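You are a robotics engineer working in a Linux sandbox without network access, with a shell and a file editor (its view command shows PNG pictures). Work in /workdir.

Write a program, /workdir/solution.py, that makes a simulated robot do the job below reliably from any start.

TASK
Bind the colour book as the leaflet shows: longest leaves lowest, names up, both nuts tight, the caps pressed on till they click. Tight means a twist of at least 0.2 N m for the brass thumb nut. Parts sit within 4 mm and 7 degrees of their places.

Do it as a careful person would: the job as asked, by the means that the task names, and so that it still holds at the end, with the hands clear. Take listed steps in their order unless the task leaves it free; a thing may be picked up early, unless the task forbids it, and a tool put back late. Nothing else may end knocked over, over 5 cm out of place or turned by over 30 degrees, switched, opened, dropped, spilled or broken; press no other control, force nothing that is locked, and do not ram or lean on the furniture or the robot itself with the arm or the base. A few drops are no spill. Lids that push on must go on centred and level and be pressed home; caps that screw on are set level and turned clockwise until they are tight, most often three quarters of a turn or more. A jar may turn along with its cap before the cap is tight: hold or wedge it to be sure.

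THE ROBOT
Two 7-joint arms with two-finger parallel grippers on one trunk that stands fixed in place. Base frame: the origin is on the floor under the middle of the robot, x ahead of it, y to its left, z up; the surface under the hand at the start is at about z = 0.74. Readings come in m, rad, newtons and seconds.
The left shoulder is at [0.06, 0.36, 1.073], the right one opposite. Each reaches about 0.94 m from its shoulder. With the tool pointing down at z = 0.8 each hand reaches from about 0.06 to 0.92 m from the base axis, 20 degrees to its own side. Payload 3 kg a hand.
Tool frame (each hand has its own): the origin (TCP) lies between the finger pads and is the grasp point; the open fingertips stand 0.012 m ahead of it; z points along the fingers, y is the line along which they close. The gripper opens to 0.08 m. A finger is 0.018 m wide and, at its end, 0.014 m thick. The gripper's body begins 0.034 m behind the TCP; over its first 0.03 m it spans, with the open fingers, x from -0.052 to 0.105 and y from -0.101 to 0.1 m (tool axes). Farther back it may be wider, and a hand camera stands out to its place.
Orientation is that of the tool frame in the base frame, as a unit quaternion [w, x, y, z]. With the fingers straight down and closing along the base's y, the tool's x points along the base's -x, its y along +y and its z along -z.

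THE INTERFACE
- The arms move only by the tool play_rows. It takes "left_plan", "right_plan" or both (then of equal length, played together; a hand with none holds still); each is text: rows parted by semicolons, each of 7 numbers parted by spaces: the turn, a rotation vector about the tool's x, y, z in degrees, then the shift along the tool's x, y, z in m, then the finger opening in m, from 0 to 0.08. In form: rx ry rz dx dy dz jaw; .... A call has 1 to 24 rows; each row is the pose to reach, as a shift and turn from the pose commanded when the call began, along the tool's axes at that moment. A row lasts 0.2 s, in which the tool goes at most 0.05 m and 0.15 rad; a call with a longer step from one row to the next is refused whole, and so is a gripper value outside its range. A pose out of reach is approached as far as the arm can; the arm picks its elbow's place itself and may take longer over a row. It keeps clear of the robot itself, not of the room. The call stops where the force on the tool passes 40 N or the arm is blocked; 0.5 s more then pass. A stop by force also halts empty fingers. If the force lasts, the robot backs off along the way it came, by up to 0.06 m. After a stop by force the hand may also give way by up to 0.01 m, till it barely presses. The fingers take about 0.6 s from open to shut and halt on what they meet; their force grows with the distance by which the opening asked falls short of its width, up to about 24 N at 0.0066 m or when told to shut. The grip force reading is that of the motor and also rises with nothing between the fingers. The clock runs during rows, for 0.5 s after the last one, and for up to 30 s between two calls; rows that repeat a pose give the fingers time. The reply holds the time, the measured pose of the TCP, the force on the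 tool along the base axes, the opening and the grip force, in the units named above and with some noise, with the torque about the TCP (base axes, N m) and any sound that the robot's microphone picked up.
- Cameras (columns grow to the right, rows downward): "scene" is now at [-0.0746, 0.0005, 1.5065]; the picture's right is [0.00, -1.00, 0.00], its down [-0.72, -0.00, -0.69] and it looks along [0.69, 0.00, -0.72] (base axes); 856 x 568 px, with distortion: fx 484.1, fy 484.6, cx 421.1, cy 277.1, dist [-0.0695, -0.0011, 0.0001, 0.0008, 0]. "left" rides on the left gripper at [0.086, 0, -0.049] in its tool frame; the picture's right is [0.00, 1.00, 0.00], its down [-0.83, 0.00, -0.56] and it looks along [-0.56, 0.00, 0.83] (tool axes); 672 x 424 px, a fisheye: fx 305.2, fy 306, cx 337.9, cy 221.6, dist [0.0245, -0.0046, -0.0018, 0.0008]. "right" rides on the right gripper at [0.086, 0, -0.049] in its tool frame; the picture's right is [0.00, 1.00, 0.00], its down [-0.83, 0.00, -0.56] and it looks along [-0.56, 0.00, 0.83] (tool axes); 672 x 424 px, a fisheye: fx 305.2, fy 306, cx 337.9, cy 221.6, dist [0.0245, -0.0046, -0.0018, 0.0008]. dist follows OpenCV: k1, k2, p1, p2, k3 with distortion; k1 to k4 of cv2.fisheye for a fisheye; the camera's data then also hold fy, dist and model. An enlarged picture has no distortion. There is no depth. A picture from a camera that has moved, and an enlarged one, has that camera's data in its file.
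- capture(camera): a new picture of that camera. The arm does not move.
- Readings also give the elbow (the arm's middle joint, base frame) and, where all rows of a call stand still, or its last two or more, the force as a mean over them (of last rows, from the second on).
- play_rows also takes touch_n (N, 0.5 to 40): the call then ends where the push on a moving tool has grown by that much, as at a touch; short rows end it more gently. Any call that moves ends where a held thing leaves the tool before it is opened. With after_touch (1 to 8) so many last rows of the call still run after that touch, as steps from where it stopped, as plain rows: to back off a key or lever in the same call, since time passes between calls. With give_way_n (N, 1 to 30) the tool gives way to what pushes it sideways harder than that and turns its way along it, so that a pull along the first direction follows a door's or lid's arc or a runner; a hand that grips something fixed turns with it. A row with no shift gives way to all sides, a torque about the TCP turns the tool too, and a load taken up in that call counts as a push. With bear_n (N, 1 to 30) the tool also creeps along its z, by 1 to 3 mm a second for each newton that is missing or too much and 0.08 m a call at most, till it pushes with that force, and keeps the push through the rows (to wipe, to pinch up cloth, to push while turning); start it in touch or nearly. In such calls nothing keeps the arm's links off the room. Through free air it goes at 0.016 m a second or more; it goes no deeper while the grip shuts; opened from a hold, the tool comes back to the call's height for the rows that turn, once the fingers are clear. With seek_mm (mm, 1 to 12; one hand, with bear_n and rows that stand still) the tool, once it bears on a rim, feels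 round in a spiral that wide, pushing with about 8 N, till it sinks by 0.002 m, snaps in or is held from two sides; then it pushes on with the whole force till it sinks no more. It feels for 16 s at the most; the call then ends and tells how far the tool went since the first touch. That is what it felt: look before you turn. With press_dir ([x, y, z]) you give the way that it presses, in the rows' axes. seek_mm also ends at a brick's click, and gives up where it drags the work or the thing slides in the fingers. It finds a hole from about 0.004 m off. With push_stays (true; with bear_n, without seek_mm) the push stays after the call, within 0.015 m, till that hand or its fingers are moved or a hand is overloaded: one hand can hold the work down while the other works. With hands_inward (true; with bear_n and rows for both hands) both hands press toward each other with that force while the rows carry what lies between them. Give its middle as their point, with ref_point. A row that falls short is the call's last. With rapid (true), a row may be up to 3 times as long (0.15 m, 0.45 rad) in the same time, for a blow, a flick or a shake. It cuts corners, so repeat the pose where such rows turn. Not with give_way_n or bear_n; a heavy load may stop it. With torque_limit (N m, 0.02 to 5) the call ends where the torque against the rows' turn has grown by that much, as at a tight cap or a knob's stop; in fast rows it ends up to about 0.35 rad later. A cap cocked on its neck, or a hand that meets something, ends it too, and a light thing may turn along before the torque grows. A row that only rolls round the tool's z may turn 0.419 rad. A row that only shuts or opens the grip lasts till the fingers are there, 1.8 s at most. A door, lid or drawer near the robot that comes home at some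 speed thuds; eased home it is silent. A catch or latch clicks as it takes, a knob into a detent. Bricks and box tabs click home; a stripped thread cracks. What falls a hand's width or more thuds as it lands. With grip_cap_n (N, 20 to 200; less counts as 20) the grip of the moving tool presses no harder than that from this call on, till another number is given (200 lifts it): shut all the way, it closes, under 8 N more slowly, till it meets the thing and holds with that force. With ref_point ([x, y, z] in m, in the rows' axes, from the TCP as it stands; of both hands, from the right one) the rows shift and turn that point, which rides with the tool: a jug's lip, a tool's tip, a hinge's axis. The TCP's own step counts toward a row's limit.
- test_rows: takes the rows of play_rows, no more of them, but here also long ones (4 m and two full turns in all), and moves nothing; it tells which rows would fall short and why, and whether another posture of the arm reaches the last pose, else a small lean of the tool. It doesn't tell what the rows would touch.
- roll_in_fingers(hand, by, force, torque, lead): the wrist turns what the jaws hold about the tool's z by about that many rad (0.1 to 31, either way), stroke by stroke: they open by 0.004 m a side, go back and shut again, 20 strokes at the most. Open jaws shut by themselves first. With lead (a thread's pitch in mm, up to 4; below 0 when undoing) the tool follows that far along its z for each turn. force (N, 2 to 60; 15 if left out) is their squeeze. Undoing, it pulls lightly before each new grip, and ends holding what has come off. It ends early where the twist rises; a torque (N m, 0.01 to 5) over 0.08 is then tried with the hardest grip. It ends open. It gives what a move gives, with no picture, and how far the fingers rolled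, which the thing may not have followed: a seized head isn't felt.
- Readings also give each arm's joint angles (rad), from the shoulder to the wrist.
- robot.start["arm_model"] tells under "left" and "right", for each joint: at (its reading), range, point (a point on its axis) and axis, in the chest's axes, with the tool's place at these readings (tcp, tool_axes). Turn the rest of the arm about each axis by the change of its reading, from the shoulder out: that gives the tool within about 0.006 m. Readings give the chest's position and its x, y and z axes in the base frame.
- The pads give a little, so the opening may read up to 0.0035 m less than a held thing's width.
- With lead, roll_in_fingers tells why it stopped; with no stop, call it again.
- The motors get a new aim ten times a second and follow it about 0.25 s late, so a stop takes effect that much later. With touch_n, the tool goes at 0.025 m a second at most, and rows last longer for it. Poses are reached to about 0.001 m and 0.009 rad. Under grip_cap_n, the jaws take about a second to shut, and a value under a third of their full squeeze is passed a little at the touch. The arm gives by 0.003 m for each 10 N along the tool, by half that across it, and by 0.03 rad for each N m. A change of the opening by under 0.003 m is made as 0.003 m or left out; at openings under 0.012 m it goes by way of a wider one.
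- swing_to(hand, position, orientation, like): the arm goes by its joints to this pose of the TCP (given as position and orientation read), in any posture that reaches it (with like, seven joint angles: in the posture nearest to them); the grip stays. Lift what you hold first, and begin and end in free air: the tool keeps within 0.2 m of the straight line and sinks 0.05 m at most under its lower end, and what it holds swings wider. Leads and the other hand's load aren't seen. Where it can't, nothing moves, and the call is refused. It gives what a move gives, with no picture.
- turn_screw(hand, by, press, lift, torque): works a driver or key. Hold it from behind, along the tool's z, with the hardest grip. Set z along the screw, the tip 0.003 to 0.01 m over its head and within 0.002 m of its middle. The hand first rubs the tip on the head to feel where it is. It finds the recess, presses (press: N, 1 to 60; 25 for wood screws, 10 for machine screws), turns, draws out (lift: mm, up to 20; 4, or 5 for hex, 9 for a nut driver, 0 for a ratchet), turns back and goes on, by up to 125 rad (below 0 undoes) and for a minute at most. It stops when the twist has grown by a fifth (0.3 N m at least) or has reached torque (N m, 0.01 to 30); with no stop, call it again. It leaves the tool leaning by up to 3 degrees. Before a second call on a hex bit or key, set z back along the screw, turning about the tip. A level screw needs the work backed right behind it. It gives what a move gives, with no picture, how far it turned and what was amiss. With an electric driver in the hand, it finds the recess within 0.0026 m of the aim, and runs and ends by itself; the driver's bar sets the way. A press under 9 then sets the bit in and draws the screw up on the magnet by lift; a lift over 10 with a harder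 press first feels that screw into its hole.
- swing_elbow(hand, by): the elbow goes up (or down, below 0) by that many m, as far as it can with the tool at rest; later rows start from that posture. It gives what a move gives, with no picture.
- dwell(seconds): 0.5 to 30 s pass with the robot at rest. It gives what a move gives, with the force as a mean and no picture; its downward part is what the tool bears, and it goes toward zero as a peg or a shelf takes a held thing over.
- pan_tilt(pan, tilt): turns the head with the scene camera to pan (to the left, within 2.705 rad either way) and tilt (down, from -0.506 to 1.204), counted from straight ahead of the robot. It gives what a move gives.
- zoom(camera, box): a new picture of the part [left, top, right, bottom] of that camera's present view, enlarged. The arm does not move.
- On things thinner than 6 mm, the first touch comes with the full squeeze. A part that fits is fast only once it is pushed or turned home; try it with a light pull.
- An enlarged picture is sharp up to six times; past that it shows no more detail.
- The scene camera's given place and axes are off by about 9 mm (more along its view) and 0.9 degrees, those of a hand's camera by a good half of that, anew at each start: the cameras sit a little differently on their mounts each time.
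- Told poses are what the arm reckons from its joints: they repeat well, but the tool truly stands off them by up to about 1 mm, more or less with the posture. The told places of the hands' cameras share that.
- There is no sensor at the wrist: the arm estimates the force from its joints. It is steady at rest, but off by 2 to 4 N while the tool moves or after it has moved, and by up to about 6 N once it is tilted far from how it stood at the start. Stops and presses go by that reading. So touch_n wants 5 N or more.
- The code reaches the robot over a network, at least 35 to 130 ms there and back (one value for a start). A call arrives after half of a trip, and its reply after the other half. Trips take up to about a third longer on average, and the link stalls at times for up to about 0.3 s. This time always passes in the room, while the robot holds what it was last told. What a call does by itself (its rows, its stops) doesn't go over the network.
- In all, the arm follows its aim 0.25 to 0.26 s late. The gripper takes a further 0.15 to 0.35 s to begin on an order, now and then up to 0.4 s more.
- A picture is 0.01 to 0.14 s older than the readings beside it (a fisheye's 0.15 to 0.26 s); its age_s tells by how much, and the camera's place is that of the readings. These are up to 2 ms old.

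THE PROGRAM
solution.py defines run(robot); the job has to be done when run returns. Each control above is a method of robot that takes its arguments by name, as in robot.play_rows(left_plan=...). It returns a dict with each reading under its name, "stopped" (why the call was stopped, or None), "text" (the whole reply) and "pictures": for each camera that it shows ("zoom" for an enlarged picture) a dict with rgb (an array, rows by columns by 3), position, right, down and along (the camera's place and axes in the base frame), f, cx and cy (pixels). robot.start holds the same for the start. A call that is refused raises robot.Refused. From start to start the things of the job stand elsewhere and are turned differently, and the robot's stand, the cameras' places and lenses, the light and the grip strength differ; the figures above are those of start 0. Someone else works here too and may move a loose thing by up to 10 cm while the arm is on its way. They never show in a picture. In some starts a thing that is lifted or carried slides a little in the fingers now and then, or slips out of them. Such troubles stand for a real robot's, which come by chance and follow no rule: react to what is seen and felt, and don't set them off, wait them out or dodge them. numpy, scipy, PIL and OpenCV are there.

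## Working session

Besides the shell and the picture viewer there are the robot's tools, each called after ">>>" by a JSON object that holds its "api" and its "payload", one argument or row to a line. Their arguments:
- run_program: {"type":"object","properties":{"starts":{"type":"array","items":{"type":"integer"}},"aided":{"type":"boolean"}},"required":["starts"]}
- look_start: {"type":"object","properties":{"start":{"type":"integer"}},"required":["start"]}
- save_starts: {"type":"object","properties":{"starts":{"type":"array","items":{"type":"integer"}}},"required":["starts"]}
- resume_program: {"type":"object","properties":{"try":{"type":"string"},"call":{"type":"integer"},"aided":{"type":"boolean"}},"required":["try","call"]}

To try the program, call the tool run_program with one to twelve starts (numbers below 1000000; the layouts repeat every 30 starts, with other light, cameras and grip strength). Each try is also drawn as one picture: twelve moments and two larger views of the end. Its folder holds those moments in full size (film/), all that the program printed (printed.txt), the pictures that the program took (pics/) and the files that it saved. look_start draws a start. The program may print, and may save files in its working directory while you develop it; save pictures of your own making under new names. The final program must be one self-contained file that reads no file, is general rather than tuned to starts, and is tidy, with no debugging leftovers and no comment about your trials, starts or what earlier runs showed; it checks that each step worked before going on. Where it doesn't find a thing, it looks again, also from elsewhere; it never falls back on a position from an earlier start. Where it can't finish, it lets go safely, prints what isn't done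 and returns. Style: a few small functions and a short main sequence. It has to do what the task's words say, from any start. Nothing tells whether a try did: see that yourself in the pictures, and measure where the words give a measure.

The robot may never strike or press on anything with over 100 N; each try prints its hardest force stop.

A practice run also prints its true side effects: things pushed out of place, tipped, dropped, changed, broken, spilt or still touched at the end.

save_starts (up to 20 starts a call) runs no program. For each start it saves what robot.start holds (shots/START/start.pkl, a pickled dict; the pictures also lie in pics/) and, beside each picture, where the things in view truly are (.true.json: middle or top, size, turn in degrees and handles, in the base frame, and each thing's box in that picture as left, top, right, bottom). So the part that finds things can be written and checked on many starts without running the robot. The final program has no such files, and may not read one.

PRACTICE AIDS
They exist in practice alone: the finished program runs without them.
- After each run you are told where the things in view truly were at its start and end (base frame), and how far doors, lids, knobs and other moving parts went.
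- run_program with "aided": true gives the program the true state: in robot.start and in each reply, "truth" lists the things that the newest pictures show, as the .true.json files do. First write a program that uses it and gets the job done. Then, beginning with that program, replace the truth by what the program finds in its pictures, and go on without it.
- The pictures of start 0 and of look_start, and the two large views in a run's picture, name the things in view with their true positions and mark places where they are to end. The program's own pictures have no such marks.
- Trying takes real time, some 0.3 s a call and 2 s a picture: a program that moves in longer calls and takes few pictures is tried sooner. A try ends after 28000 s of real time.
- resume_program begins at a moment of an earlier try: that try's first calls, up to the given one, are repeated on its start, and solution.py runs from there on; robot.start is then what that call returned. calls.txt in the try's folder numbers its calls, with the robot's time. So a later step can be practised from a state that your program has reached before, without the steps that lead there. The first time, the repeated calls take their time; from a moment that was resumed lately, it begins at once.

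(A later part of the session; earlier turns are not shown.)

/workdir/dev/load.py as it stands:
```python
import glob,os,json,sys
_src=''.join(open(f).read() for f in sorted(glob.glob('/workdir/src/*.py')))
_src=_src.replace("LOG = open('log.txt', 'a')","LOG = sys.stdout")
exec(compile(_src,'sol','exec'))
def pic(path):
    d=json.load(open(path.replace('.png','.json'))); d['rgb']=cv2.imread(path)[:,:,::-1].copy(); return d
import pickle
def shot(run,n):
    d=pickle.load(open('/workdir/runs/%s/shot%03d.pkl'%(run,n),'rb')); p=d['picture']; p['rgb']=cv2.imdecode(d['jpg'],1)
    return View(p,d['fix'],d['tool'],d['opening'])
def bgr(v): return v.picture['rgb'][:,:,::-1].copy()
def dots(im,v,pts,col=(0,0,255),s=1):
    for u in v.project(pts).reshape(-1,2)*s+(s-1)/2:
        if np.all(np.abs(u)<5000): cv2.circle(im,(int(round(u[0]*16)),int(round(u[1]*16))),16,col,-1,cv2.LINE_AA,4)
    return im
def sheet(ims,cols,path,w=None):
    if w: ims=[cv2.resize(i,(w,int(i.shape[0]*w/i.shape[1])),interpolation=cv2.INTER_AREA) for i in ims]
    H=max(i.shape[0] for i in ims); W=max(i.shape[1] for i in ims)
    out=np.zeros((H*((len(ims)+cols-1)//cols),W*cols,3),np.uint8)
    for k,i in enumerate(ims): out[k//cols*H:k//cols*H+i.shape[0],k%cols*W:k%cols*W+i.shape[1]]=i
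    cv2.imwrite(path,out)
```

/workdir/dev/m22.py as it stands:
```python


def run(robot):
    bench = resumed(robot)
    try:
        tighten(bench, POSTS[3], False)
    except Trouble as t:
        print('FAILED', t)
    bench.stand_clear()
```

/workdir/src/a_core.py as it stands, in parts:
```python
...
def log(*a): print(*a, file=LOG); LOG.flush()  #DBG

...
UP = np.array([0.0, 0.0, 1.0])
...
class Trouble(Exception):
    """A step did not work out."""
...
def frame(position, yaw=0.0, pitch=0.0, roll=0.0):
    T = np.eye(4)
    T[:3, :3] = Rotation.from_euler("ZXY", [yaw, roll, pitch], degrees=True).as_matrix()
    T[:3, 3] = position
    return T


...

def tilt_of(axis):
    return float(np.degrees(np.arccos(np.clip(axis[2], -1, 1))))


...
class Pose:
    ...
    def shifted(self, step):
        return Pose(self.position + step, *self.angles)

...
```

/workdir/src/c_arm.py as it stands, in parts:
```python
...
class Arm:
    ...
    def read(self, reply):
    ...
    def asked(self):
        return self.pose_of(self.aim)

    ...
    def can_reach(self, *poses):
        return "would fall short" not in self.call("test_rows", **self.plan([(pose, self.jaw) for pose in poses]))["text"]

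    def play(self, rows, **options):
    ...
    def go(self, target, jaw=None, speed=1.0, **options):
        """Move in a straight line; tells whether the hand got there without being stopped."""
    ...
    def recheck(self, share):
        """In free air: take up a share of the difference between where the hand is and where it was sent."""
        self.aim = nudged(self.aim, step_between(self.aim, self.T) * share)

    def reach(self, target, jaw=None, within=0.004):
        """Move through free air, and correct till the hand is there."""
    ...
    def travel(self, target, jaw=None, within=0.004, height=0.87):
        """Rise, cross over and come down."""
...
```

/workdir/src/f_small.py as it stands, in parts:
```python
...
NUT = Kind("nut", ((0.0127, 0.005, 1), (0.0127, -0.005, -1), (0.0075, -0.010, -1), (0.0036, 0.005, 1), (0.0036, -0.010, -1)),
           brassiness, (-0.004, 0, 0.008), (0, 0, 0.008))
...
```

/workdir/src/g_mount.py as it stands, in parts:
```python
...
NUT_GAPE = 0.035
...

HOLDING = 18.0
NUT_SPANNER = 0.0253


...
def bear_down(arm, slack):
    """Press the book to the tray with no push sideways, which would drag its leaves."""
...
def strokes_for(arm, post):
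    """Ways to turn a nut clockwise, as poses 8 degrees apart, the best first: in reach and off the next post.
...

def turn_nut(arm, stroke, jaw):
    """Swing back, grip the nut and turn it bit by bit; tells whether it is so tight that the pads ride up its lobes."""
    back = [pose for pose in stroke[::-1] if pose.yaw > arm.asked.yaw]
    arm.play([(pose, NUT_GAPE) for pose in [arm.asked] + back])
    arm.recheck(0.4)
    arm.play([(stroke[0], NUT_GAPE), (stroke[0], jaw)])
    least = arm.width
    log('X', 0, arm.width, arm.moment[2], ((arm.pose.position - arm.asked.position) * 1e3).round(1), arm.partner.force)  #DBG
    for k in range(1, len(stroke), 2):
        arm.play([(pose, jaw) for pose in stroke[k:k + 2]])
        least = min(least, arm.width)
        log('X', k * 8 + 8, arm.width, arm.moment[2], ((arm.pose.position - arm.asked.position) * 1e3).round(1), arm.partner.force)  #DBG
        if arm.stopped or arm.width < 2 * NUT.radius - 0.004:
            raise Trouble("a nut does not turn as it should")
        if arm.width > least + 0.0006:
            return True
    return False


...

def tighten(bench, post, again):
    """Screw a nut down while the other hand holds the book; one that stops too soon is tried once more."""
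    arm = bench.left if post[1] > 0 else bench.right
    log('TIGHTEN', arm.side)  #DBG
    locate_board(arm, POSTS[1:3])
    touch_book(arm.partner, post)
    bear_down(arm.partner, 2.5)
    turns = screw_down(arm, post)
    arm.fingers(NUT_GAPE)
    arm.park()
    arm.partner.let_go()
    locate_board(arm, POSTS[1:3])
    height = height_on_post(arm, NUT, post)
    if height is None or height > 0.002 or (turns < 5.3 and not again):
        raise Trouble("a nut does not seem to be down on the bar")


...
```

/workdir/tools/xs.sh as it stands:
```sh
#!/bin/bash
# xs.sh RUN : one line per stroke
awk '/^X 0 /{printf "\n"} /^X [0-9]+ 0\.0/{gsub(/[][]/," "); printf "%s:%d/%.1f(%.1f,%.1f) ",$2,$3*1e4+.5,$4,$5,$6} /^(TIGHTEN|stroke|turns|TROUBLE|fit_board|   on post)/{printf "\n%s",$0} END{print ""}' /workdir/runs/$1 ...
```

>>> {"api": "resume_program", "payload": {
  "try": "047_start2",
  "call": 702
}}

```text
start 2: the program ran to its end; ended at 1454 s after 127 calls; force stops 1, the hardest at 40 N; side effects: none; picture: runs/051_start2/film.png
truly, at the start (base frame, m): clay shade leaf middle [0.846, 0.422, 0.759], turned -90.0 degrees; sage shade leaf middle [0.703, 0.422, 0.759], turned -90.0 degrees; pine shade leaf middle [0.831, 0.348, 0.759], turned -90.0 degrees; mist shade leaf middle [0.688, 0.348, 0.759], turned -90.0 degrees; peach shade leaf middle [0.869, 0.274, 0.759], turned -90.0 degrees; brick shade leaf middle [0.726, 0.274, 0.759], turned -90.0 degrees; moss shade leaf middle [0.854, 0.2, 0.759], turned -90.0 degrees; amber shade leaf middle [0.711, 0.2, 0.759], turned -90.0 degrees; willow shade leaf middle [0.868, -0.06, 0.759], turned -90.0 degrees; ivy shade leaf middle [0.725, -0.06, 0.759], turned -90.0 degrees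; rust shade leaf middle [0.831, -0.134, 0.759], turned -90.0 degrees; shell shade leaf middle [0.688, -0.134, 0.759], turned -90.0 degrees; fern shade leaf middle [0.846, -0.208, 0.759], turned -90.0 degrees; apricot shade leaf middle [0.703, -0.208, 0.759], turned -90.0 degrees; clamp bar middle [0.638, 0.07, 0.76], turned -90.0 degrees; brass thumb nut middle [0.86, -0.339, 0.751], turned 54.0 degrees
truly, at the end (base frame, m): clay shade leaf middle [0.779, 0.028, 0.773], turned -93.0 degrees; sage shade leaf middle [0.798, 0.099, 0.783], turned -92.0 degrees; pine shade leaf middle [0.769, 0.101, 0.763], turned -93.0 degrees; mist shade leaf middle [0.813, 0.098, 0.793], turned -92.0 degrees; peach shade leaf middle [0.802, 0.028, 0.788], turned -92.0 degrees; brick shade leaf middle [0.771, 0.028, 0.768], turned -93.0 degrees; moss shade leaf middle [0.791, 0.099, 0.778], turned -92.0 degrees; amber shade leaf middle [0.787, 0.028, 0.778], turned -93.0 degrees; willow shade leaf middle [0.806, 0.098, 0.788], turned -92.0 degrees; ivy shade leaf middle [0.776, 0.1, 0.768], turned -93.0 degrees; rust shade leaf middle [0.764, 0.029, 0.763], turned -93.0 degrees; shell shade leaf middle [0.809, 0.027, 0.793], turned -92.0 degrees; fern shade leaf middle [0.784, 0.099, 0.773], turned -92.0 degrees; apricot shade leaf middle [0.794, 0.027, 0.783], turned -93.0 degrees; clamp bar middle [0.831, 0.062, 0.799], turned -93.0 degrees; brass thumb nut middle [0.833, 0.11, 0.81], turned -161.0 degrees
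```

```bash
cd /workdir; grep -vE "^X|^  shot|^contrast" runs/051_start2/log.txt | sed -n 13,200p | sed -e 's/ j \[[^]]*\]//' | cut -c1-175 | grep -vE "^    l .* 0\.(9[0-9]+)\]" | head -110
```

```text
    r 4 err [-0.2  0.2  0. ] -0.1 -0.2 at [0.8286 0.0179 0.8471] -126 -45 -0.0 f [-2.9 -1.9 -0.9] w 0.0351 0.0 1174.9   
    r 6 err [ 0.4 -0.   0.4] -0.2 0.2 at [0.8292 0.0177 0.8225] -126 -45 0.3 f [-1.1  1.1 -1.7] w 0.0351 0.0 1177.0 {'touch_n': 8}  
    r 12 err [ 4.  -3.9  1. ] 48.0 -0.0 at [0.8313 0.0156 0.8231] -102 -45 0.2 f [-0.3 -3.3 -1.3] w 0.0254 27.8 1180.9  stopped in row 7 (right hand): the held thing left the 
    l 6 err [ 4.4 -0.9  7.8] 0.2 -0.7 at [0.6958 0.1236 0.7811] 144 -16 -1.1 f [ 3.3 -1.7 11.7] w 0.0 22.4 1182.7   
    l 4 err [ 3.8 -0.5 10.5] 0.0 -0.9 at [0.6957 0.1236 0.781 ] 143 -17 -1.2 f [ 1.7 -1.4 15.4] w 0.0 22.8 1184.1   
    r 9 err [ 2.1 -2.2 -0.4] 23.6 0.0 at [0.8294 0.0173 0.8217] -127 -45 0.1 f [-2.5 -2.6  0.2] w 0.0254 27.9 1187.8  stopped in row 7 (right hand): the held thing left the to
    l 5 err [ 3.7 -0.2  7.6] 0.2 -0.6 at [0.6949 0.1241 0.7808] 144 -17 -1.7 f [-0.2 -2.1 11.6] w 0.0 22.6 1189.5   
    r 13 err [ 0.7 -0.8  0.3] -0.2 -0.2 at [0.828  0.0187 0.8224] -150 -45 0.0 f [-3.3 -3.9  0.8] w 0.0262 18.7 1193.9   
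    l 4 err [ 4.8  0.2 10.4] 0.3 -0.9 at [0.6949 0.1239 0.7805] 144 -17 -1.9 f [ 0.  -1.4 16.4] w 0.0 22.6 1195.3   
    r 15 err [ 0.7 -0.8  0.3] -0.2 -0.3 at [0.828  0.0187 0.8224] -150 -45 0.0 f [-1.1 -6.2 -1.6] w 0.0262 19.5 1199.6   
    r 15 err [ 0.8 -1.1 -0.3] -0.2 -0.3 at [0.8281 0.0184 0.8218] -150 -45 0.0 f [-1.5 -4.9 -0.8] w 0.0265 19.2 1204.5   
    r 15 err [ 1.3 -1.3  0.2] -0.1 -0.3 at [0.8286 0.0182 0.8223] -150 -45 0.1 f [2.4 0.2 1. ] w 0.0265 19.2 1209.0   
    r 15 err [ 1.6 -1.3  0.2] -0.3 -0.5 at [0.8289 0.0182 0.8223] -151 -45 0.1 f [-0.1 -3.8 -1.1] w 0.0265 19.7 1213.6   
    r 15 err [ 1.7 -1.7  0. ] -0.3 -0.5 at [0.829  0.0178 0.8221] -150 -46 -0.0 f [ 1.8 -0.9 -1.4] w 0.0262 19.1 1218.1   
    r 15 err [ 1.5 -2.7 -0.4] 0.3 -0.4 at [0.8288 0.0168 0.8217] -150 -45 0.0 f [-3.6 -3.1 -2.5] w 0.0248 26.5 1223.0  stopped in row 15 (left hand): the force on the tool pas
    l 5 err [ 3.1 -0.8  7. ] 0.1 -0.8 at [0.6934 0.1227 0.7801] 144 -18 -2.2 f [ 4.2 -2.  10.8] w 0.0003 0.7 1224.7   
    l 4 err [ 2.6 -0.5 10. ] 0.2 -0.8 at [0.6935 0.1226 0.7799] 144 -18 -2.5 f [-1.  -0.6 17. ] w 0.0 0.1 1226.1   
    r 15 err [ 0.7 -2.9 -1.6] 0.0 -0.0 at [0.828  0.0166 0.8205] -150 -45 -0.0 f [ 1.2 -5.2 -1.8] w 0.0254 1.9 1230.9   
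    r 15 err [ 0.9 -2.9 -1.2] -0.0 0.0 at [0.8282 0.0166 0.8209] -150 -45 -0.2 f [-0.9 -7.8 -2.8] w 0.0259 1.7 1236.2   
    r 15 err [ 1.2 -3.1 -0.3] -0.1 -0.2 at [0.8285 0.0164 0.8218] -150 -45 0.1 f [ 0.7 -4.7 -0.9] w 0.0248 16.4 1241.1   
    r 15 err [ 0.4 -3.  -1.2] 0.1 -0.4 at [0.8277 0.0165 0.8209] -150 -45 -0.3 f [ 0.7 -7.5 -2. ] w 0.0265 2.2 1246.6   
    r 15 err [ 0.6 -2.9 -1.6] 0.1 -0.1 at [0.8279 0.0166 0.8205] -150 -45 -0.0 f [ 2.9 -7.8 -2.2] w 0.0257 2.1 1252.1   
    r 15 err [ 1.  -2.9 -0.6] -0.1 -0.3 at [0.8283 0.0166 0.8215] -150 -45 -0.3 f [-1.4 -6.2 -1. ] w 0.0257 2.4 1257.3   
    r 15 err [ 0.8 -3.2 -1.4] -0.0 -0.2 at [0.8281 0.0163 0.8207] -150 -45 -0.0 f [-1.4 -4.8 -2.1] w 0.0257 1.9 1262.4   
    r 15 err [ 0.9 -3.  -1.5] 0.0 0.0 at [0.8282 0.0165 0.8206] -150 -45 -0.3 f [-2.  -6.  -2.9] w 0.0259 2.2 1267.4   
    r 15 err [ 3.3 -2.6  0. ] 35.9 -0.1 at [0.8306 0.0169 0.8221] -114 -45 0.2 f [-1.2 -2.6 -0.6] w 0.0246 26.4 1272.2  stopped in row 11 (right hand): the held thing left the
    l 6 err [ 3.8 -0.2  7.7] 0.0 -0.7 at [0.6933 0.1226 0.7799] 144 -19 -3.0 f [ 1.1 -2.  11.3] w 0.0003 0.9 1274.0   
    l 4 err [ 4.3  0.1 10.4] 0.1 -0.9 at [0.6932 0.1225 0.7796] 144 -19 -3.2 f [ 0.7  0.1 16.3] w 0.0005 1.6 1275.4   
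    r 11 err [ 2.  -2.8  0.3] 11.3 -0.4 at [0.8293 0.0167 0.8224] -139 -45 -0.1 f [-0.9 -2.5  0.1] w 0.0246 25.4 1279.3  stopped in row 10 (right hand): the held thing left th
    l 5 err [ 3.3 -1.1  7.4] 0.1 -0.8 at [0.6928 0.1231 0.7793] 144 -20 -3.5 f [ 0.5 -1.  10.7] w 0.0005 1.1 1280.9   
    l 4 err [ 4.  -1.2 10.7] 0.1 -1.1 at [0.6925 0.123  0.7793] 144 -20 -3.7 f [ 1.7 -2.6 15.1] w 0.0003 1.0 1282.4   
    r 14 err [ 1.8 -2.9  0.1] -0.1 -0.3 at [0.8291 0.0166 0.8222] -150 -45 0.1 f [-2.2 -4.6 -1.5] w 0.0259 15.4 1287.3   
    r 15 err [ 1.6 -3.2 -0.4] 0.2 -0.1 at [0.8289 0.0163 0.8217] -150 -45 -0.2 f [-2.2  0.3 -1. ] w 0.0254 27.6 1292.8  stopped in row 15 (right hand): the held thing left the
    l 6 err [3.8 0.2 8.6] 0.1 0.0 at [0.692  0.1232 0.7794] 144 -20 -3.7 f [-1.  -3.4  0.7] w 0.0 0.0 1293.4  stopped in row 1 (right hand): the held thing left the tool; the 
    l 5 err [ 2.6 -0.1  7.6] 0.0 -0.6 at [0.6912 0.1227 0.7791] 144 -21 -4.0 f [ 2.8 -2.2 10.9] w 0.0005 1.4 1295.0   
    l 4 err [ 2.4  0.4 10.7] 0.2 -0.6 at [0.6911 0.1226 0.779 ] 144 -21 -4.1 f [-0.3  0.3 17. ] w 0.0005 1.6 1296.5   
    r 15 err [ 1.1 -3.4  0.9] -0.1 -0.3 at [0.8284 0.0161 0.823 ] -150 -45 0.1 f [-2.  -6.  -1.3] w 0.0246 26.8 1301.2   
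    r 15 err [ 0.9 -3.6  0.8] -0.2 -0.3 at [0.8282 0.0159 0.8229] -150 -45 0.0 f [-1.5 -7.3 -1.4] w 0.0246 17.0 1306.6   
    r 15 err [ 0.8 -3.7  1.1] -0.3 -0.4 at [0.8281 0.0158 0.8232] -150 -45 0.0 f [-2.7 -2.2 -1.9] w 0.0246 26.3 1312.3  stopped in row 15 (right hand): the held thing left the
    r 2 err [0.  0.  0.2] 0.0 0.0 at [0.8281 0.0158 0.8234] -150 -45 0.0 f [-2.3 -3.1 -0.1] w 0.0346 0.0 1313.7   
    r 6 err [0.4 0.3 0.2] 0.0 0.0 at [0.8285 0.0161 0.9302] -150 -45 0.0 f [-1.  -0.5 -0.8] w 0.0346 0.1 1315.5   
    r 20 err [ 0.6 -0.3  0.1] 0.3 -0.1 at [ 0.6206 -0.4603  0.9801] -40 10 -0.1 f [-1.1 -0.4 -0.1] w 0.0346 0.1 1320.2   
   swing [ 0.6203 -0.4603  0.9798] [-40.0303   9.872    0.0547] [-0.148, 0.113, -0.014, 2.222, -0.141, 0.661, -2.501] 1323.4 None
    r 16 err [-1.   0.1 -0.8] -0.2 0.1 at [0.7924 0.0693 0.8692] 0 28 -0.1 f [-2.1 -3.9 -1.2] w 0.0346 0.0 1333.5   
    r 4 err [-0.1 -0.3 -0.6] -0.2 0.1 at [0.7933 0.0689 0.8303] 0 28 -0.1 f [-0.6 -0.1 -0.6] w 0.0346 0.1 1334.9   
fit_board [0.8304 0.0652 0.7617] -1.72 96 0.97
    r 4 err [-0.5  0.1 -0.3] 0.0 0.0 at [0.7928 0.069  0.8547] 0 28 -0.1 f [-1.9 -2.7 -0.4] w 0.0346 0.1 1336.9   
    r 5 err [ 0.3  0.1 -0.6] 0.2 -0.1 at [0.83   0.0173 0.8515] -2 22 0.1 f [-0.1 -0.6 -2.2] w 0.0346 0.1 1338.5   
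fit_part nut [0.829  0.0172 0.8177] tilt 0 to 0 score 0.79
   on post [-0.0002 -0.0297  5.1822]
    r 5 err [-0.3 -0.2 -0.7] 0.2 -0.2 at [0.7912 0.0649 0.8693] -2 28 -0.1 f [-2.7 -1.7 -0.5] w 0.0346 0.0 1340.7   
    r 4 err [0.  0.1 0.2] 0.0 0.2 at [0.7915 0.0652 0.8315] -2 28 -0.1 f [-1.3 -1.  -0.8] w 0.0346 0.0 1342.1   
fit_board [0.8301 0.0653 0.7611] -1.72 96 0.95
    r 6 err [ 0.1 -0.3  0.1] 0.0 0.0 at [0.7916 0.0649 0.9301] -2 28 -0.1 f [-0.5 -1.  -0.5] w 0.0346 0.0 1344.5   
    r 16 err [-0.2  0.3 -0.5] -0.0 0.2 at [ 0.6198 -0.4597  0.9795] -40 10 -0.1 f [-0.5  0.8 -1.9] w 0.0346 0.1 1348.4   
    l 17 err [ 0.8 -0.  -2. ] 0.2 0.4 at [0.6959 0.1222 0.868 ] 142 -15 -0.2 f [-0.3 -1.3 -1.6] w 0.0 0.1 1352.4   
    l 5 err [ 0.6  0.2 -0.7] 0.2 0.1 at [0.6957 0.1224 0.7923] 142 -15 0.2 f [-2.8 -1.7 -0.7] w 0.0 0.0 1354.0   
    l 8 err [0.5 0.5 7.8] 0.2 0.2 at [0.6956 0.1227 0.7818] 142 -15 0.2 f [ 1.5 -1.8 -0.5] w 0.0 0.1 1355.7 {'touch_n': 6} stopped in row 5 (left hand): the force on the tool 
    l 5 err [ 2.6 -0.4  7.8] 0.1 -0.6 at [0.6957 0.1227 0.7812] 142 -15 -0.2 f [ 0.2  0.5 12.3] w 0.0 0.0 1357.3   
    l 4 err [ 3.4 -0.9 10.3] 0.0 -0.8 at [0.6957 0.1227 0.7811] 142 -16 -0.3 f [ 1.9 -1.3 15.1] w 0.0 0.0 1358.7   
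    l 4 err [ 3.1 -0.4 11.5] 0.0 -0.9 at [0.6957 0.1228 0.781 ] 142 -16 -0.4 f [ 0.  -0.6 18.6] w 0.0 0.1 1360.1   
stroke [-99.7208 -40.       0.    ] [-147.7208  -40.        0.    ] 7
    r 16 err [-0.9  0.1 -0.6] -0.0 0.1 at [0.8249 0.0132 0.8694] -124 -40 -0.0 f [-0.2 -1.6 -0.1] w 0.0346 0.1 1364.0   
    r 4 err [-0.4  0.3  0.2] -0.0 0.0 at [0.8254 0.0134 0.8474] -124 -40 -0.1 f [-1.  -1.3 -0.5] w 0.0346 0.0 1365.4   
    r 6 err [-0.7 -0.2  0.8] -0.0 0.0 at [0.8251 0.0129 0.823 ] -124 -40 -0.1 f [-3.  -3.5 -1.2] w 0.0346 0.0 1367.5 {'touch_n': 8}  
    r 6 err [-0.  -0.8  1.1] 0.0 0.3 at [0.8278 0.0115 0.8233] -100 -40 -0.1 f [-1.1 -3.7  0.6] w 0.0259 1.3 1369.8   
    r 2 err [ 0.5 -0.7  0.2] 0.1 -0.2 at [0.827  0.012  0.8224] -116 -40 0.0 f [ 0.5 -2.7 -0.3] w 0.0262 1.3 1370.8   
    r 2 err [ 0.3 -1.8  0.4] -0.1 -0.0 at [0.8256 0.0117 0.8226] -132 -40 -0.2 f [ 0.5 -4.9  0.1] w 0.0248 16.8 1372.3   
    r 2 err [ 0.2 -1.5  0.2] -0.1 0.1 at [0.8245 0.0131 0.8224] -148 -40 0.1 f [-0.1 -6.6 -1.2] w 0.0246 16.6 1374.0   
    r 9 err [ 0.3 -1.   0.5] 0.1 0.2 at [0.8281 0.0113 0.8227] -100 -40 -0.0 f [ 0.8 -1.2  0.1] w 0.0262 0.8 1377.0   
    r 2 err [-0.1 -1.   0.2] 0.1 -0.1 at [0.8264 0.0117 0.8224] -116 -40 0.1 f [ 1.8 -4.  -0.3] w 0.0262 1.4 1378.0   
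    r 2 err [ 0.1 -1.4 -0.1] 0.1 -0.2 at [0.8254 0.0121 0.8221] -132 -40 -0.2 f [ 1.4 -5.  -2. ] w 0.0262 2.1 1379.0   
    r 2 err [-0.5 -1.9 -1.3] 0.1 0.2 at [0.8238 0.0127 0.8209] -148 -40 -0.0 f [ 0.5 -4.9 -2.9] w 0.0262 1.8 1380.0   
    r 9 err [-0.  -1.  -0.2] 0.3 0.1 at [0.8278 0.0113 0.822 ] -99 -40 0.1 f [ 3.4 -2.  -1.9] w 0.0257 1.5 1383.6   
    r 2 err [ 0.3 -1.3  0.1] -0.0 -0.0 at [0.8268 0.0114 0.8223] -116 -40 0.0 f [ 0.8 -2.4 -0.9] w 0.0257 1.5 1384.8   
    r 2 err [-0.2 -1.7 -0.2] -0.1 0.1 at [0.8251 0.0118 0.822 ] -132 -40 -0.2 f [-1.3 -3.5 -1.9] w 0.0259 2.0 1386.2   
    r 2 err [-0.  -2.  -0.8] 0.2 0.2 at [0.8243 0.0126 0.8214] -148 -40 -0.2 f [-0.9 -4.6 -0.4] w 0.0259 2.0 1387.2   
    r 9 err [ 0.1 -0.9 -0. ] 0.2 0.2 at [0.8279 0.0114 0.8222] -99 -40 0.0 f [-0.8 -2.1 -0.7] w 0.0254 1.6 1390.6   
    r 2 err [ 0.2 -1.1  0.3] -0.2 -0.1 at [0.8267 0.0116 0.8225] -116 -40 0.1 f [ 1.9 -1.8 -0.8] w 0.0254 2.0 1391.6   
    r 2 err [ 0.  -1.9  0.3] -0.1 -0.3 at [0.8253 0.0116 0.8225] -132 -40 -0.2 f [-1.1 -3.6  0. ] w 0.0251 0.9 1392.6   
    r 2 err [-0.2 -2.3 -0.6] -0.1 0.2 at [0.8241 0.0123 0.8216] -148 -40 -0.3 f [ 0.1 -5.7 -1.6] w 0.0254 1.6 1393.7   
    r 9 err [-0.2 -1.1  0.7] -0.1 -0.1 at [0.8276 0.0112 0.8229] -100 -40 -0.0 f [ 0.  -3.1 -1.1] w 0.0259 0.7 1397.3   
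    r 2 err [ 0.  -1.1  0.5] 0.0 -0.1 at [0.8265 0.0116 0.8227] -116 -40 -0.1 f [ 2.  -4.7  1.2] w 0.0259 1.6 1398.3   
    r 2 err [ 0.3 -1.3  0.1] 0.0 -0.4 at [0.8256 0.0122 0.8223] -132 -40 0.0 f [-0.3 -4.6  0. ] w 0.0259 1.5 1399.3   
    r 2 err [-0.2 -2.  -0.6] 0.1 0.1 at [0.8241 0.0126 0.8216] -148 -40 -0.3 f [ 0.1 -4.  -1.7] w 0.0259 1.5 1400.3   
    r 9 err [-0.2 -1.6  0.2] 0.2 -0.2 at [0.8276 0.0107 0.8224] -100 -40 0.1 f [ 1.7 -4.4 -1.1] w 0.0254 1.1 1403.8   
    r 2 err [ 0.5 -1.2  0.2] -0.0 -0.3 at [0.827  0.0115 0.8224] -116 -40 -0.1 f [ 1.7 -2.  -1.3] w 0.0254 1.6 1404.8   
    r 2 err [ 0.1 -1.9 -0.2] -0.2 -0.2 at [0.8254 0.0116 0.822 ] -132 -40 0.0 f [ 0.8 -4.7 -1.7] w 0.0257 1.3 1405.8   
    r 2 err [-0.5 -2.4 -1. ] -0.2 0.2 at [0.8238 0.0122 0.8212] -148 -40 -0.2 f [ 1.1 -4.4 -0.4] w 0.0257 1.8 1406.9   
    r 9 err [-0.5 -1.   0.4] -0.2 0.1 at [0.8273 0.0113 0.8226] -100 -40 0.2 f [-0.7 -2.7 -0.8] w 0.0259 0.7 1410.4   
    r 2 err [-0.4 -1.4  0.2] -0.2 -0.1 at [0.8261 0.0113 0.8224] -116 -40 -0.2 f [ 0.7 -4.2  1. ] w 0.0262 1.6 1411.6   
    r 2 err [-0.1 -1.8 -0.3] 0.0 -0.1 at [0.8252 0.0117 0.8219] -132 -40 0.2 f [ 2.7 -4.  -0.7] w 0.0262 2.0 1412.8   
    r 2 err [ 0.7 -3.4 -0.4] 11.4 0.4 at [0.825  0.0112 0.8218] -136 -40 -0.0 f [-3.  -0.2  0.6] w 0.0246 26.1 1413.8  stopped in row 2 (right hand): the held thing left the t
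    l 5 err [ 3.9 -1.4  6.9] -0.1 -0.9 at [0.6956 0.1223 0.781 ] 142 -17 -0.9 f [ 3.9 -3.9 10.2] w 0.0 0.3 1415.4   
    l 4 err [ 3.2 -0.1 10.1] -0.1 -0.8 at [0.6953 0.1223 0.7807] 142 -17 -1.0 f [-1.5 -1.1 16.9] w 0.0 0.0 1416.8   
    r 8 err [ 0.1 -0.4  0.1] 0.4 -0.1 at [0.8279 0.0119 0.8223] -99 -40 -0.0 f [ 1.4  0.4 -1.1] w 0.0259 19.3 1420.2   
    r 2 err [ 1.  -0.5  0.1] 0.2 -0.2 at [0.8275 0.0122 0.8223] -116 -40 0.1 f [-1.3 -2.4 -1.6] w 0.0254 27.2 1421.8  stopped in row 2 (right hand): the held thing left the to
    r 2 err [ 1.1 -1.3 -0. ] -0.2 -0.2 at [0.8264 0.0122 0.8222] -132 -40 0.0 f [ 0.1 -1.2 -0.7] w 0.0254 27.1 1422.8   
    r 2 err [ 1.2 -2.3  0.1] -0.2 -0.1 at [0.8255 0.0123 0.8223] -148 -40 0.1 f [ 2.  -4.5 -0.7] w 0.0251 27.0 1423.9   
    r 2 err [ 1.2 -2.4  0.2] -0.2 -0.1 at [0.8255 0.0122 0.8224] -148 -40 0.1 f [-2.  -0.1 -0.2] w 0.0351 0.0 1425.8   
    r 6 err [ 0.   0.1 -0.5] 0.0 0.0 at [0.8255 0.0123 0.9295] -148 -40 0.1 f [-1.1 -1.4 -1.6] w 0.0351 0.0 1427.6   
    r 19 err [-1.6  0.9 -0.7] -0.2 -0.3 at [ 0.6184 -0.4591  0.9793] -40 10 -0.1 f [-2.1 -0.4 -2.8] w 0.0351 0.0 1432.0   
   swing [ 0.6202 -0.4596  0.9804] [-40.1534   9.6933  -0.1217] [-0.11, 0.113, -0.051, 2.22, -0.133, 0.668, -2.505] 1433.8 None
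    r 16 err [-1.5  0.  -0.5] 0.1 0.1 at [0.7897 0.0653 0.8695] -2 28 -0.3 f [-0.1  0.1 -1.7] w 0.0351 0.1 1443.7   
    r 4 err [-0.1 -0.4 -0.3] 0.1 0.1 at [0.7911 0.0649 0.8305] -2 28 -0.3 f [-0.9 -0.6 -1.5] w 0.0351 0.0 1445.1   
fit_board [0.8294 0.0621 0.7617] -3.05 96 0.96
    r 4 err [-0.2  0.4  0.2] 0.0 0.1 at [0.7909 0.0653 0.8552] -2 28 -0.2 f [-2.3 -1.1 -1.3] w 0.0351 0.2 1447.1   
    r 5 err [-0.2 -0.  -0.5] 0.1 0.5 at [0.8273 0.0141 0.8516] -3 23 0.2 f [-0.5 -0.9 -1.4] w 0.0351 0.1 1448.7   
fit_part nut [0.8268 0.0142 0.8161] tilt 0 to 0 score 0.80
   on post [0.0002 0.004  3.6476]
```

```bash
cd /workdir; python3 - <<'P'
s=open('src/g_mount.py').read()
s=s.replace("HOLDING = 18.0\nNUT_SPANNER = 0.0253\n","HOLDING = 22.0\n")
a=s.index('def turn_nut'); b=s.index('def tighten')
new='''def turn_nut(arm, stroke):
    """Swing back, grip the nut and turn it bit by bit. Gives how far off the hand's axis it was along the pads,
    which shows in how the hand is pulled aside; or None if it is so tight that the pads ride up its lobes."""
    back = [pose for pose in stroke[::-1] if pose.yaw > arm.asked.yaw + 1]
    arm.play([(pose, NUT_GAPE) for pose in [arm.asked] + back])
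    arm.recheck(0.4)
    arm.play([(stroke[0], NUT_GAPE), (stroke[0], 0.0)])
    least, pulled = arm.width, arm.pose.position - stroke[0].position
    log('X', 0, arm.width, arm.moment[2], ((arm.pose.position - arm.asked.position) * 1e3).round(1), arm.partner.force)  #DBG
    for k in range(1, len(stroke), 2):
        arm.play([(pose, 0.0) for pose in stroke[k:k + 2]])
        least = min(least, arm.width)
        log('X', k * 8 + 8, arm.width, arm.moment[2], ((arm.pose.position - arm.asked.position) * 1e3).round(1), arm.partner.force)  #DBG
        if arm.stopped or arm.width < 2 * NUT.radius - 0.004:
            raise Trouble("a nut does not turn as it should")
        if arm.width > least + 0.0006:
            return None
    chord = direction(stroke[0].yaw) - direction(stroke[-1].yaw)
    return (arm.pose.position - stroke[-1].position - pulled) @ chord / (chord @ chord)


def screw_down(arm, post):
    """Turn a nut stroke by stroke till it is tight; gives the number of turns.

    A leaning right hand drags the book on the way that the nut is off its axis, so it aims a little past the nut."""
    strokes = strokes_for(arm, post)
    arm.travel(strokes[0][3].shifted(0.03 * UP), jaw=NUT_GAPE)
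    stroke = next((stroke for stroke in strokes[:8] if arm.can_reach(*stroke[3::-1], *stroke)), strokes[0])
    log('stroke', stroke[0].angles, stroke[-1].angles, len(stroke))  #DBG
    arm.reach(stroke[3].shifted(0.025 * UP), within=0.0015)
    if not arm.go(stroke[3], speed=0.2, touch_n=8):
        raise Trouble("the fingers do not get round a nut")
    shift, past = 0.0, 1.5 * (arm.side == "right" and stroke[0].lean < 0)
    for turns in np.arange(0, 9, (stroke[0].yaw - stroke[-1].yaw) / 360):
        bear_down(arm.partner, 7)
        offset = turn_nut(arm, [pose.shifted(shift * direction(stroke[0].yaw)) for pose in stroke])
        if offset is None:
            log('turns', turns)  #DBG
            return turns
        shift = np.clip((shift + past * (shift + offset)) / 2, -0.005, 0.008)
        log('X 99 0.0 0 [%.1f %.1f]' % (offset * 1e3, shift * 1e3))  #DBG
    raise Trouble("a nut turns on and on")


'''
open('src/g_mount.py','w').write(s[:a]+new+s[b:])
s=open('src/a_core.py').read()
s=s.replace('''def tilt_of(axis):''','''def direction(yaw):
    return frame([0, 0, 0], yaw)[:3, 0]


def tilt_of(axis):''')
open('src/a_core.py','w').write(s)
P
tools/res.sh 015_start2 dev/m22.py
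```

```text
(no output)
```

>>> {"api": "resume_program", "payload": {
  "try": "047_start2",
  "call": 702
}}

```text
start 2: the program ran to its end; ended at 1577 s after 285 calls; force stops 0; side effects: none; picture: runs/052_start2/film.png
truly, at the start (base frame, m): clay shade leaf middle [0.846, 0.422, 0.759], turned -90.0 degrees; sage shade leaf middle [0.703, 0.422, 0.759], turned -90.0 degrees; pine shade leaf middle [0.831, 0.348, 0.759], turned -90.0 degrees; mist shade leaf middle [0.688, 0.348, 0.759], turned -90.0 degrees; peach shade leaf middle [0.869, 0.274, 0.759], turned -90.0 degrees; brick shade leaf middle [0.726, 0.274, 0.759], turned -90.0 degrees; moss shade leaf middle [0.854, 0.2, 0.759], turned -90.0 degrees; amber shade leaf middle [0.711, 0.2, 0.759], turned -90.0 degrees; willow shade leaf middle [0.868, -0.06, 0.759], turned -90.0 degrees; ivy shade leaf middle [0.725, -0.06, 0.759], turned -90.0 degrees; rust shade leaf middle [0.831, -0.134, 0.759], turned -90.0 degrees; shell shade leaf middle [0.688, -0.134, 0.759], turned -90.0 degrees; fern shade leaf middle [0.846, -0.208, 0.759], turned -90.0 degrees; apricot shade leaf middle [0.703, -0.208, 0.759], turned -90.0 degrees; clamp bar middle [0.638, 0.07, 0.76], turned -90.0 degrees; brass thumb nut middle [0.86, -0.339, 0.751], turned 54.0 degrees
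truly, at the end (base frame, m): clay shade leaf middle [0.781, 0.028, 0.773], turned -92.0 degrees; sage shade leaf middle [0.798, 0.099, 0.783], turned -92.0 degrees; pine shade leaf middle [0.77, 0.101, 0.763], turned -92.0 degrees; mist shade leaf middle [0.814, 0.098, 0.793], turned -92.0 degrees; peach shade leaf middle [0.803, 0.027, 0.788], turned -92.0 degrees; brick shade leaf middle [0.773, 0.027, 0.768], turned -92.0 degrees; moss shade leaf middle [0.791, 0.099, 0.778], turned -92.0 degrees; amber shade leaf middle [0.788, 0.027, 0.778], turned -92.0 degrees; willow shade leaf middle [0.806, 0.098, 0.788], turned -92.0 degrees; ivy shade leaf middle [0.776, 0.099, 0.768], turned -92.0 degrees; rust shade leaf middle [0.765, 0.028, 0.763], turned -92.0 degrees; shell shade leaf middle [0.811, 0.026, 0.793], turned -91.0 degrees; fern shade leaf middle [0.784, 0.099, 0.773], turned -92.0 degrees; apricot shade leaf middle [0.796, 0.027, 0.783], turned -92.0 degrees; clamp bar middle [0.831, 0.062, 0.799], turned -93.0 degrees; brass thumb nut middle [0.833, 0.11, 0.81], turned -161.0 degrees
```

```bash
cd /workdir; tools/xs.sh 052_start2 | sed 's/99:0\/0.0/ =>/'
```

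```text
TIGHTEN right
fit_board [0.8319 0.0705 0.7613] -0.18 96 0.98
stroke [-102.1779  -45.        0.    ] [-150.1779  -45.        0.    ] 7
0:254/-0.1(1.0,-0.6) 16:254/-0.1(0.9,-0.6) 32:254/-0.0(0.8,-0.7) 48:254/0.2(0.5,-0.9)  =>(-0.3,-0.2) 
0:246/-0.2(0.5,-0.4) 16:246/-0.1(0.7,-0.6) 32:246/0.2(0.5,-0.9) 48:246/0.2(0.6,-1.3)  =>(0.8,0.3) 
0:246/-0.2(-0.0,-0.7) 16:246/-0.1(0.1,-1.0) 32:246/0.1(-0.3,-1.3) 48:246/0.1(-0.2,-1.4)  =>(0.3,0.6) 
0:248/-0.1(-0.5,-0.5) 16:246/-0.0(-0.4,-0.3) 32:246/-0.1(-0.7,-0.8) 48:246/0.1(-0.3,-0.6)  =>(0.3,1.0) 
0:248/-0.3(-0.5,0.4) 16:246/-0.1(-0.2,0.2) 32:246/0.0(-0.1,-0.3) 48:246/0.1(0.2,-0.4)  =>(1.3,2.2) 
0:246/-0.1(-0.6,0.4) 16:246/0.0(-0.5,0.2) 32:246/0.0(-0.8,-0.1) 48:246/0.2(-0.6,-0.0)  =>(0.3,3.0) 
0:246/-0.2(-0.7,0.8) 16:246/-0.1(-0.5,0.7) 32:246/0.2(-0.6,0.4) 48:246/0.1(-0.6,0.7)  =>(0.2,3.9) 
0:246/-0.1(-0.9,-0.1) 16:246/0.2(-1.1,-0.3) 32:246/-0.1(-1.7,0.1) 48:243/0.2(-1.8,0.6)  =>(-1.5,3.8) 
0:246/-0.2(-0.6,-0.1) 16:246/0.1(-0.9,-0.2) 32:246/-0.1(-1.5,0.2) 48:246/0.1(-1.7,0.5)  =>(-1.6,3.6) 
0:246/-0.1(-0.7,0.1) 16:246/0.1(-0.8,-0.0) 32:246/0.1(-1.2,0.2) 48:246/0.1(-1.4,0.5)  =>(-1.0,3.8) 
0:246/-0.2(-0.4,-0.4) 16:246/0.1(-0.9,-0.2) 32:246/0.1(-1.2,0.2) 48:246/0.1(-1.8,0.5)  =>(-2.0,3.2) 
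0:248/-0.2(-0.1,-0.2) 16:246/0.0(-0.6,-0.7) 32:246/-0.1(-1.0,0.1) 48:246/0.1(-1.3,0.4)  =>(-1.6,2.8) 
0:248/-0.3(-0.2,-0.6) 16:246/-0.0(-0.4,-0.1) 32:246/0.0(-0.6,0.0) 48:246/0.2(-0.8,0.6)  =>(-1.4,2.5) 
0:246/0.0(-0.5,-0.3) 16:246/-0.1(-0.4,-0.2) 32:246/0.2(-0.6,-0.1) 48:246/0.0(-0.9,0.0)  =>(-0.6,2.6) 
0:248/-0.3(-0.1,-0.3) 16:246/-0.2(-0.5,-0.4) 32:246/-0.1(-1.1,-0.3) 48:246/0.2(-1.2,0.1)  =>(-1.4,2.3) 
0:248/-0.2(-0.2,-0.1) 16:246/-0.1(-0.4,-0.3) 32:246/0.0(-0.5,-0.2) 48:246/0.1(-0.8,0.0)  =>(-0.6,2.4) 
0:246/-0.1(-0.3,-0.6) 16:246/0.1(-0.4,-0.5) 32:246/0.1(-0.5,-0.5) 48:246/0.0(-0.8,0.1)  =>(-1.0,2.2) 
0:248/-0.1(-0.1,-0.1) 16:246/-0.1(-0.2,-0.6) 32:246/0.2(-0.7,-0.1) 48:246/0.1(-0.5,-0.0)  =>(-0.4,2.4) 
0:248/-0.0(-0.3,-1.0) 16:246/-0.1(-0.5,-0.3) 32:246/-0.1(-0.9,-0.2) 48:246/0.3(-1.0,-0.0)  =>(-1.4,2.0) 
0:246/-0.2(-0.4,-0.7) 16:246/-0.0(-0.6,-0.7) 32:246/0.1(-0.7,-0.6) 48:246/0.1(-0.8,-0.4)  =>(-0.7,2.0) 
0:246/-0.2(-0.7,-0.4) 16:246/-0.1(-0.7,-0.8) 32:246/0.1(-0.5,-0.7) 48:246/0.1(-0.6,-0.5)  =>(0.1,2.6) 
0:248/-0.1(-0.6,-0.7) 16:246/-0.0(-0.7,-0.4) 32:246/0.1(-0.7,-0.3) 48:246/-0.0(-1.1,-0.3)  =>(-0.8,2.6) 
0:246/0.0(-0.5,-0.5) 16:246/-0.2(-0.5,-0.5) 32:246/0.1(-0.7,-0.2) 48:246/0.0(-0.7,-0.2)  =>(-0.4,3.0) 
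0:248/-0.3(-0.2,-0.1) 16:246/0.0(-0.5,-0.3) 32:246/-0.0(-0.6,-0.1) 48:246/0.3(-1.0,0.0)  =>(-0.9,3.1) 
0:246/-0.0(0.3,0.5) 16:246/-0.2(0.4,0.1) 32:246/0.2(0.7,-0.7) 48:246/0.1(0.6,-1.1)  =>(1.5,5.0) 
0:248/-0.1(-0.4,0.1) 16:246/-0.0(-0.2,0.0) 32:246/-0.1(-0.1,-0.2) 48:246/0.1(-0.1,-0.1)  =>(0.5,6.6) 
0:246/-0.0(-0.3,0.0) 16:246/-0.0(-0.7,-0.2) 32:246/0.1(-1.1,0.4) 48:246/0.1(-1.3,0.3)  =>(-1.2,7.3) 
0:248/-0.2(-0.4,-0.3) 16:246/0.0(-1.0,-0.1) 32:246/0.1(-1.4,0.2) 48:246/0.2(-1.7,0.8)  =>(-2.1,7.5) 
0:248/-0.2(-0.3,-0.6) 16:246/-0.1(-0.9,-0.3) 32:246/0.2(-1.4,0.1) 48:246/0.2(-1.7,1.0)  =>(-2.5,7.5) 
0:246/-0.1(-0.5,-1.0) 16:246/-0.2(-1.1,-0.5) 32:246/0.2(-1.4,-0.1) 48:246/0.1(-1.9,0.8)  =>(-2.7,7.4) 
0:246/-0.2(-0.5,-0.6) 16:246/0.1(-1.0,-0.4) 32:246/-0.1(-1.6,-0.1) 48:246/0.2(-1.8,0.5)  =>(-2.1,7.7) 
0:248/-0.1(-0.4,0.2) 16:246/0.2(-0.7,0.2) 32:246/0.1(-1.3,0.1) 48:246/0.1(-1.7,0.6)  =>(-1.6,8.0) 
0:248/-0.1(-0.6,-0.7) 16:246/-0.0(-1.0,-0.3) 32:246/-0.1(-1.5,0.3) 48:246/0.1(-2.0,0.7)  =>(-2.4,8.0) 
0:248/-0.0(-0.1,-0.6) 16:246/-0.1(-0.8,-0.2) 32:246/0.1(-1.2,0.3) 48:246/0.1(-1.9,0.8)  =>(-2.8,7.9) 
0:248/-0.1(-0.1,-0.2) 16:246/-0.0(-0.8,-0.2) 32:246/0.0(-1.0,0.4) 48:246/0.1(-1.5,0.5)  =>(-1.9,8.0) 
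0:248/-0.3(-0.2,-0.2) 16:246/0.0(-0.7,-0.5) 32:246/-0.1(-1.1,0.1) 48:246/-0.1(-1.5,0.4)  =>(-1.7,8.0) 
0:246/-0.3(-0.2,0.0) 16:246/-0.1(-0.5,-0.2) 32:246/0.1(-1.0,0.5) 48:246/0.1(-1.2,0.8)  =>(-1.5,8.0) 
0:248/-0.2(-0.2,-0.6) 16:246/-0.2(-0.6,-0.1) 32:246/-0.1(-0.9,0.2) 48:246/0.1(-1.4,0.7)  =>(-2.1,8.0) 
0:248/-0.2(-0.5,-0.6) 16:246/-0.2(-0.7,-0.1) 32:246/-0.0(-0.9,0.6) 48:246/0.2(-1.3,0.5)  =>(-1.6,8.0) 
0:243/-0.2(-0.6,-1.3) 16:243/-0.2(-1.1,-0.6) 32:243/0.0(-1.5,-0.5) 48:243/0.2(-1.8,0.4)  =>(-2.4,8.0) 
0:246/-0.2(-0.5,-0.9) 16:246/0.0(-0.6,-1.0) 32:246/-0.3(-1.3,-0.0) 48:243/-0.1(-1.6,0.1)  =>(-1.8,8.0) 
0:248/-0.1(-0.2,-0.2) 16:246/-0.1(-0.6,-0.1) 32:246/0.1(-0.8,-0.0) 48:246/0.2(-1.0,0.2)  =>(-1.1,8.0) 
0:248/-0.1(-0.7,-0.4) 16:246/0.0(-0.9,-0.5) 32:246/-0.1(-1.1,-0.1) 48:246/0.2(-1.1,0.2)  =>(-0.8,8.0) 
0:248/-0.1(-0.1,0.2) 16:246/-0.2(-0.2,-0.0) 32:243/0.1(-0.7,-0.1) 48:243/0.1(-0.4,-0.2)  =>(0.0,8.0) 
0:248/-0.1(-0.2,-0.7) 16:246/-0.1(-0.2,-0.7) 32:246/-0.1(-0.5,-0.2) 48:246/0.1(-0.5,-0.1)  =>(-0.7,8.0) 
0:248/-0.0(0.0,-0.4) 16:246/0.1(-0.0,-0.5) 32:246/0.2(-0.4,-0.2) 48:243/0.2(-0.5,-0.2)  =>(-0.6,8.0) 
0:243/-0.1(0.1,-1.1) 16:243/0.0(-0.2,-1.0) 32:243/0.1(-0.6,-0.5) 48:243/0.1(-1.0,-0.4)  =>(-1.6,8.0) 
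0:243/-0.2(-0.2,-1.2) 16:243/-0.1(-0.3,-1.0) 32:243/0.1(-0.5,-0.6) 48:243/0.2(-0.9,-0.2)  =>(-1.4,8.0) 
0:246/-0.3(-0.3,-0.5) 16:243/0.0(-0.1,-0.6) 32:243/0.4(-0.1,-0.3) 48:257/0.4(-0.1,-0.3) 
turns 6.4
fit_board [0.8307 0.0625 0.7615] -2.3 96 0.98
   on post [-0.0037 -0.2104  1.1287]
```

```bash
cd /workdir; python3 - <<'P'
import cv2,numpy as np
a=cv2.imread('runs/050_start2/film.png')[600:,:]
b=cv2.resize(a[100:260,220:440],None,fx=3,fy=3,interpolation=cv2.INTER_CUBIC)
exec(open('/workdir/dev/load.py').read())
c=bgr(shot('052_start2',3)); c=cv2.resize(c,(480,480))
cv2.imwrite('/tmp/s.png',np.hstack([b,c]))
P
ls runs/052_start2/*.pkl
```

```text
runs/052_start2/shot001.pkl
runs/052_start2/shot002.pkl
runs/052_start2/shot003.pkl
```

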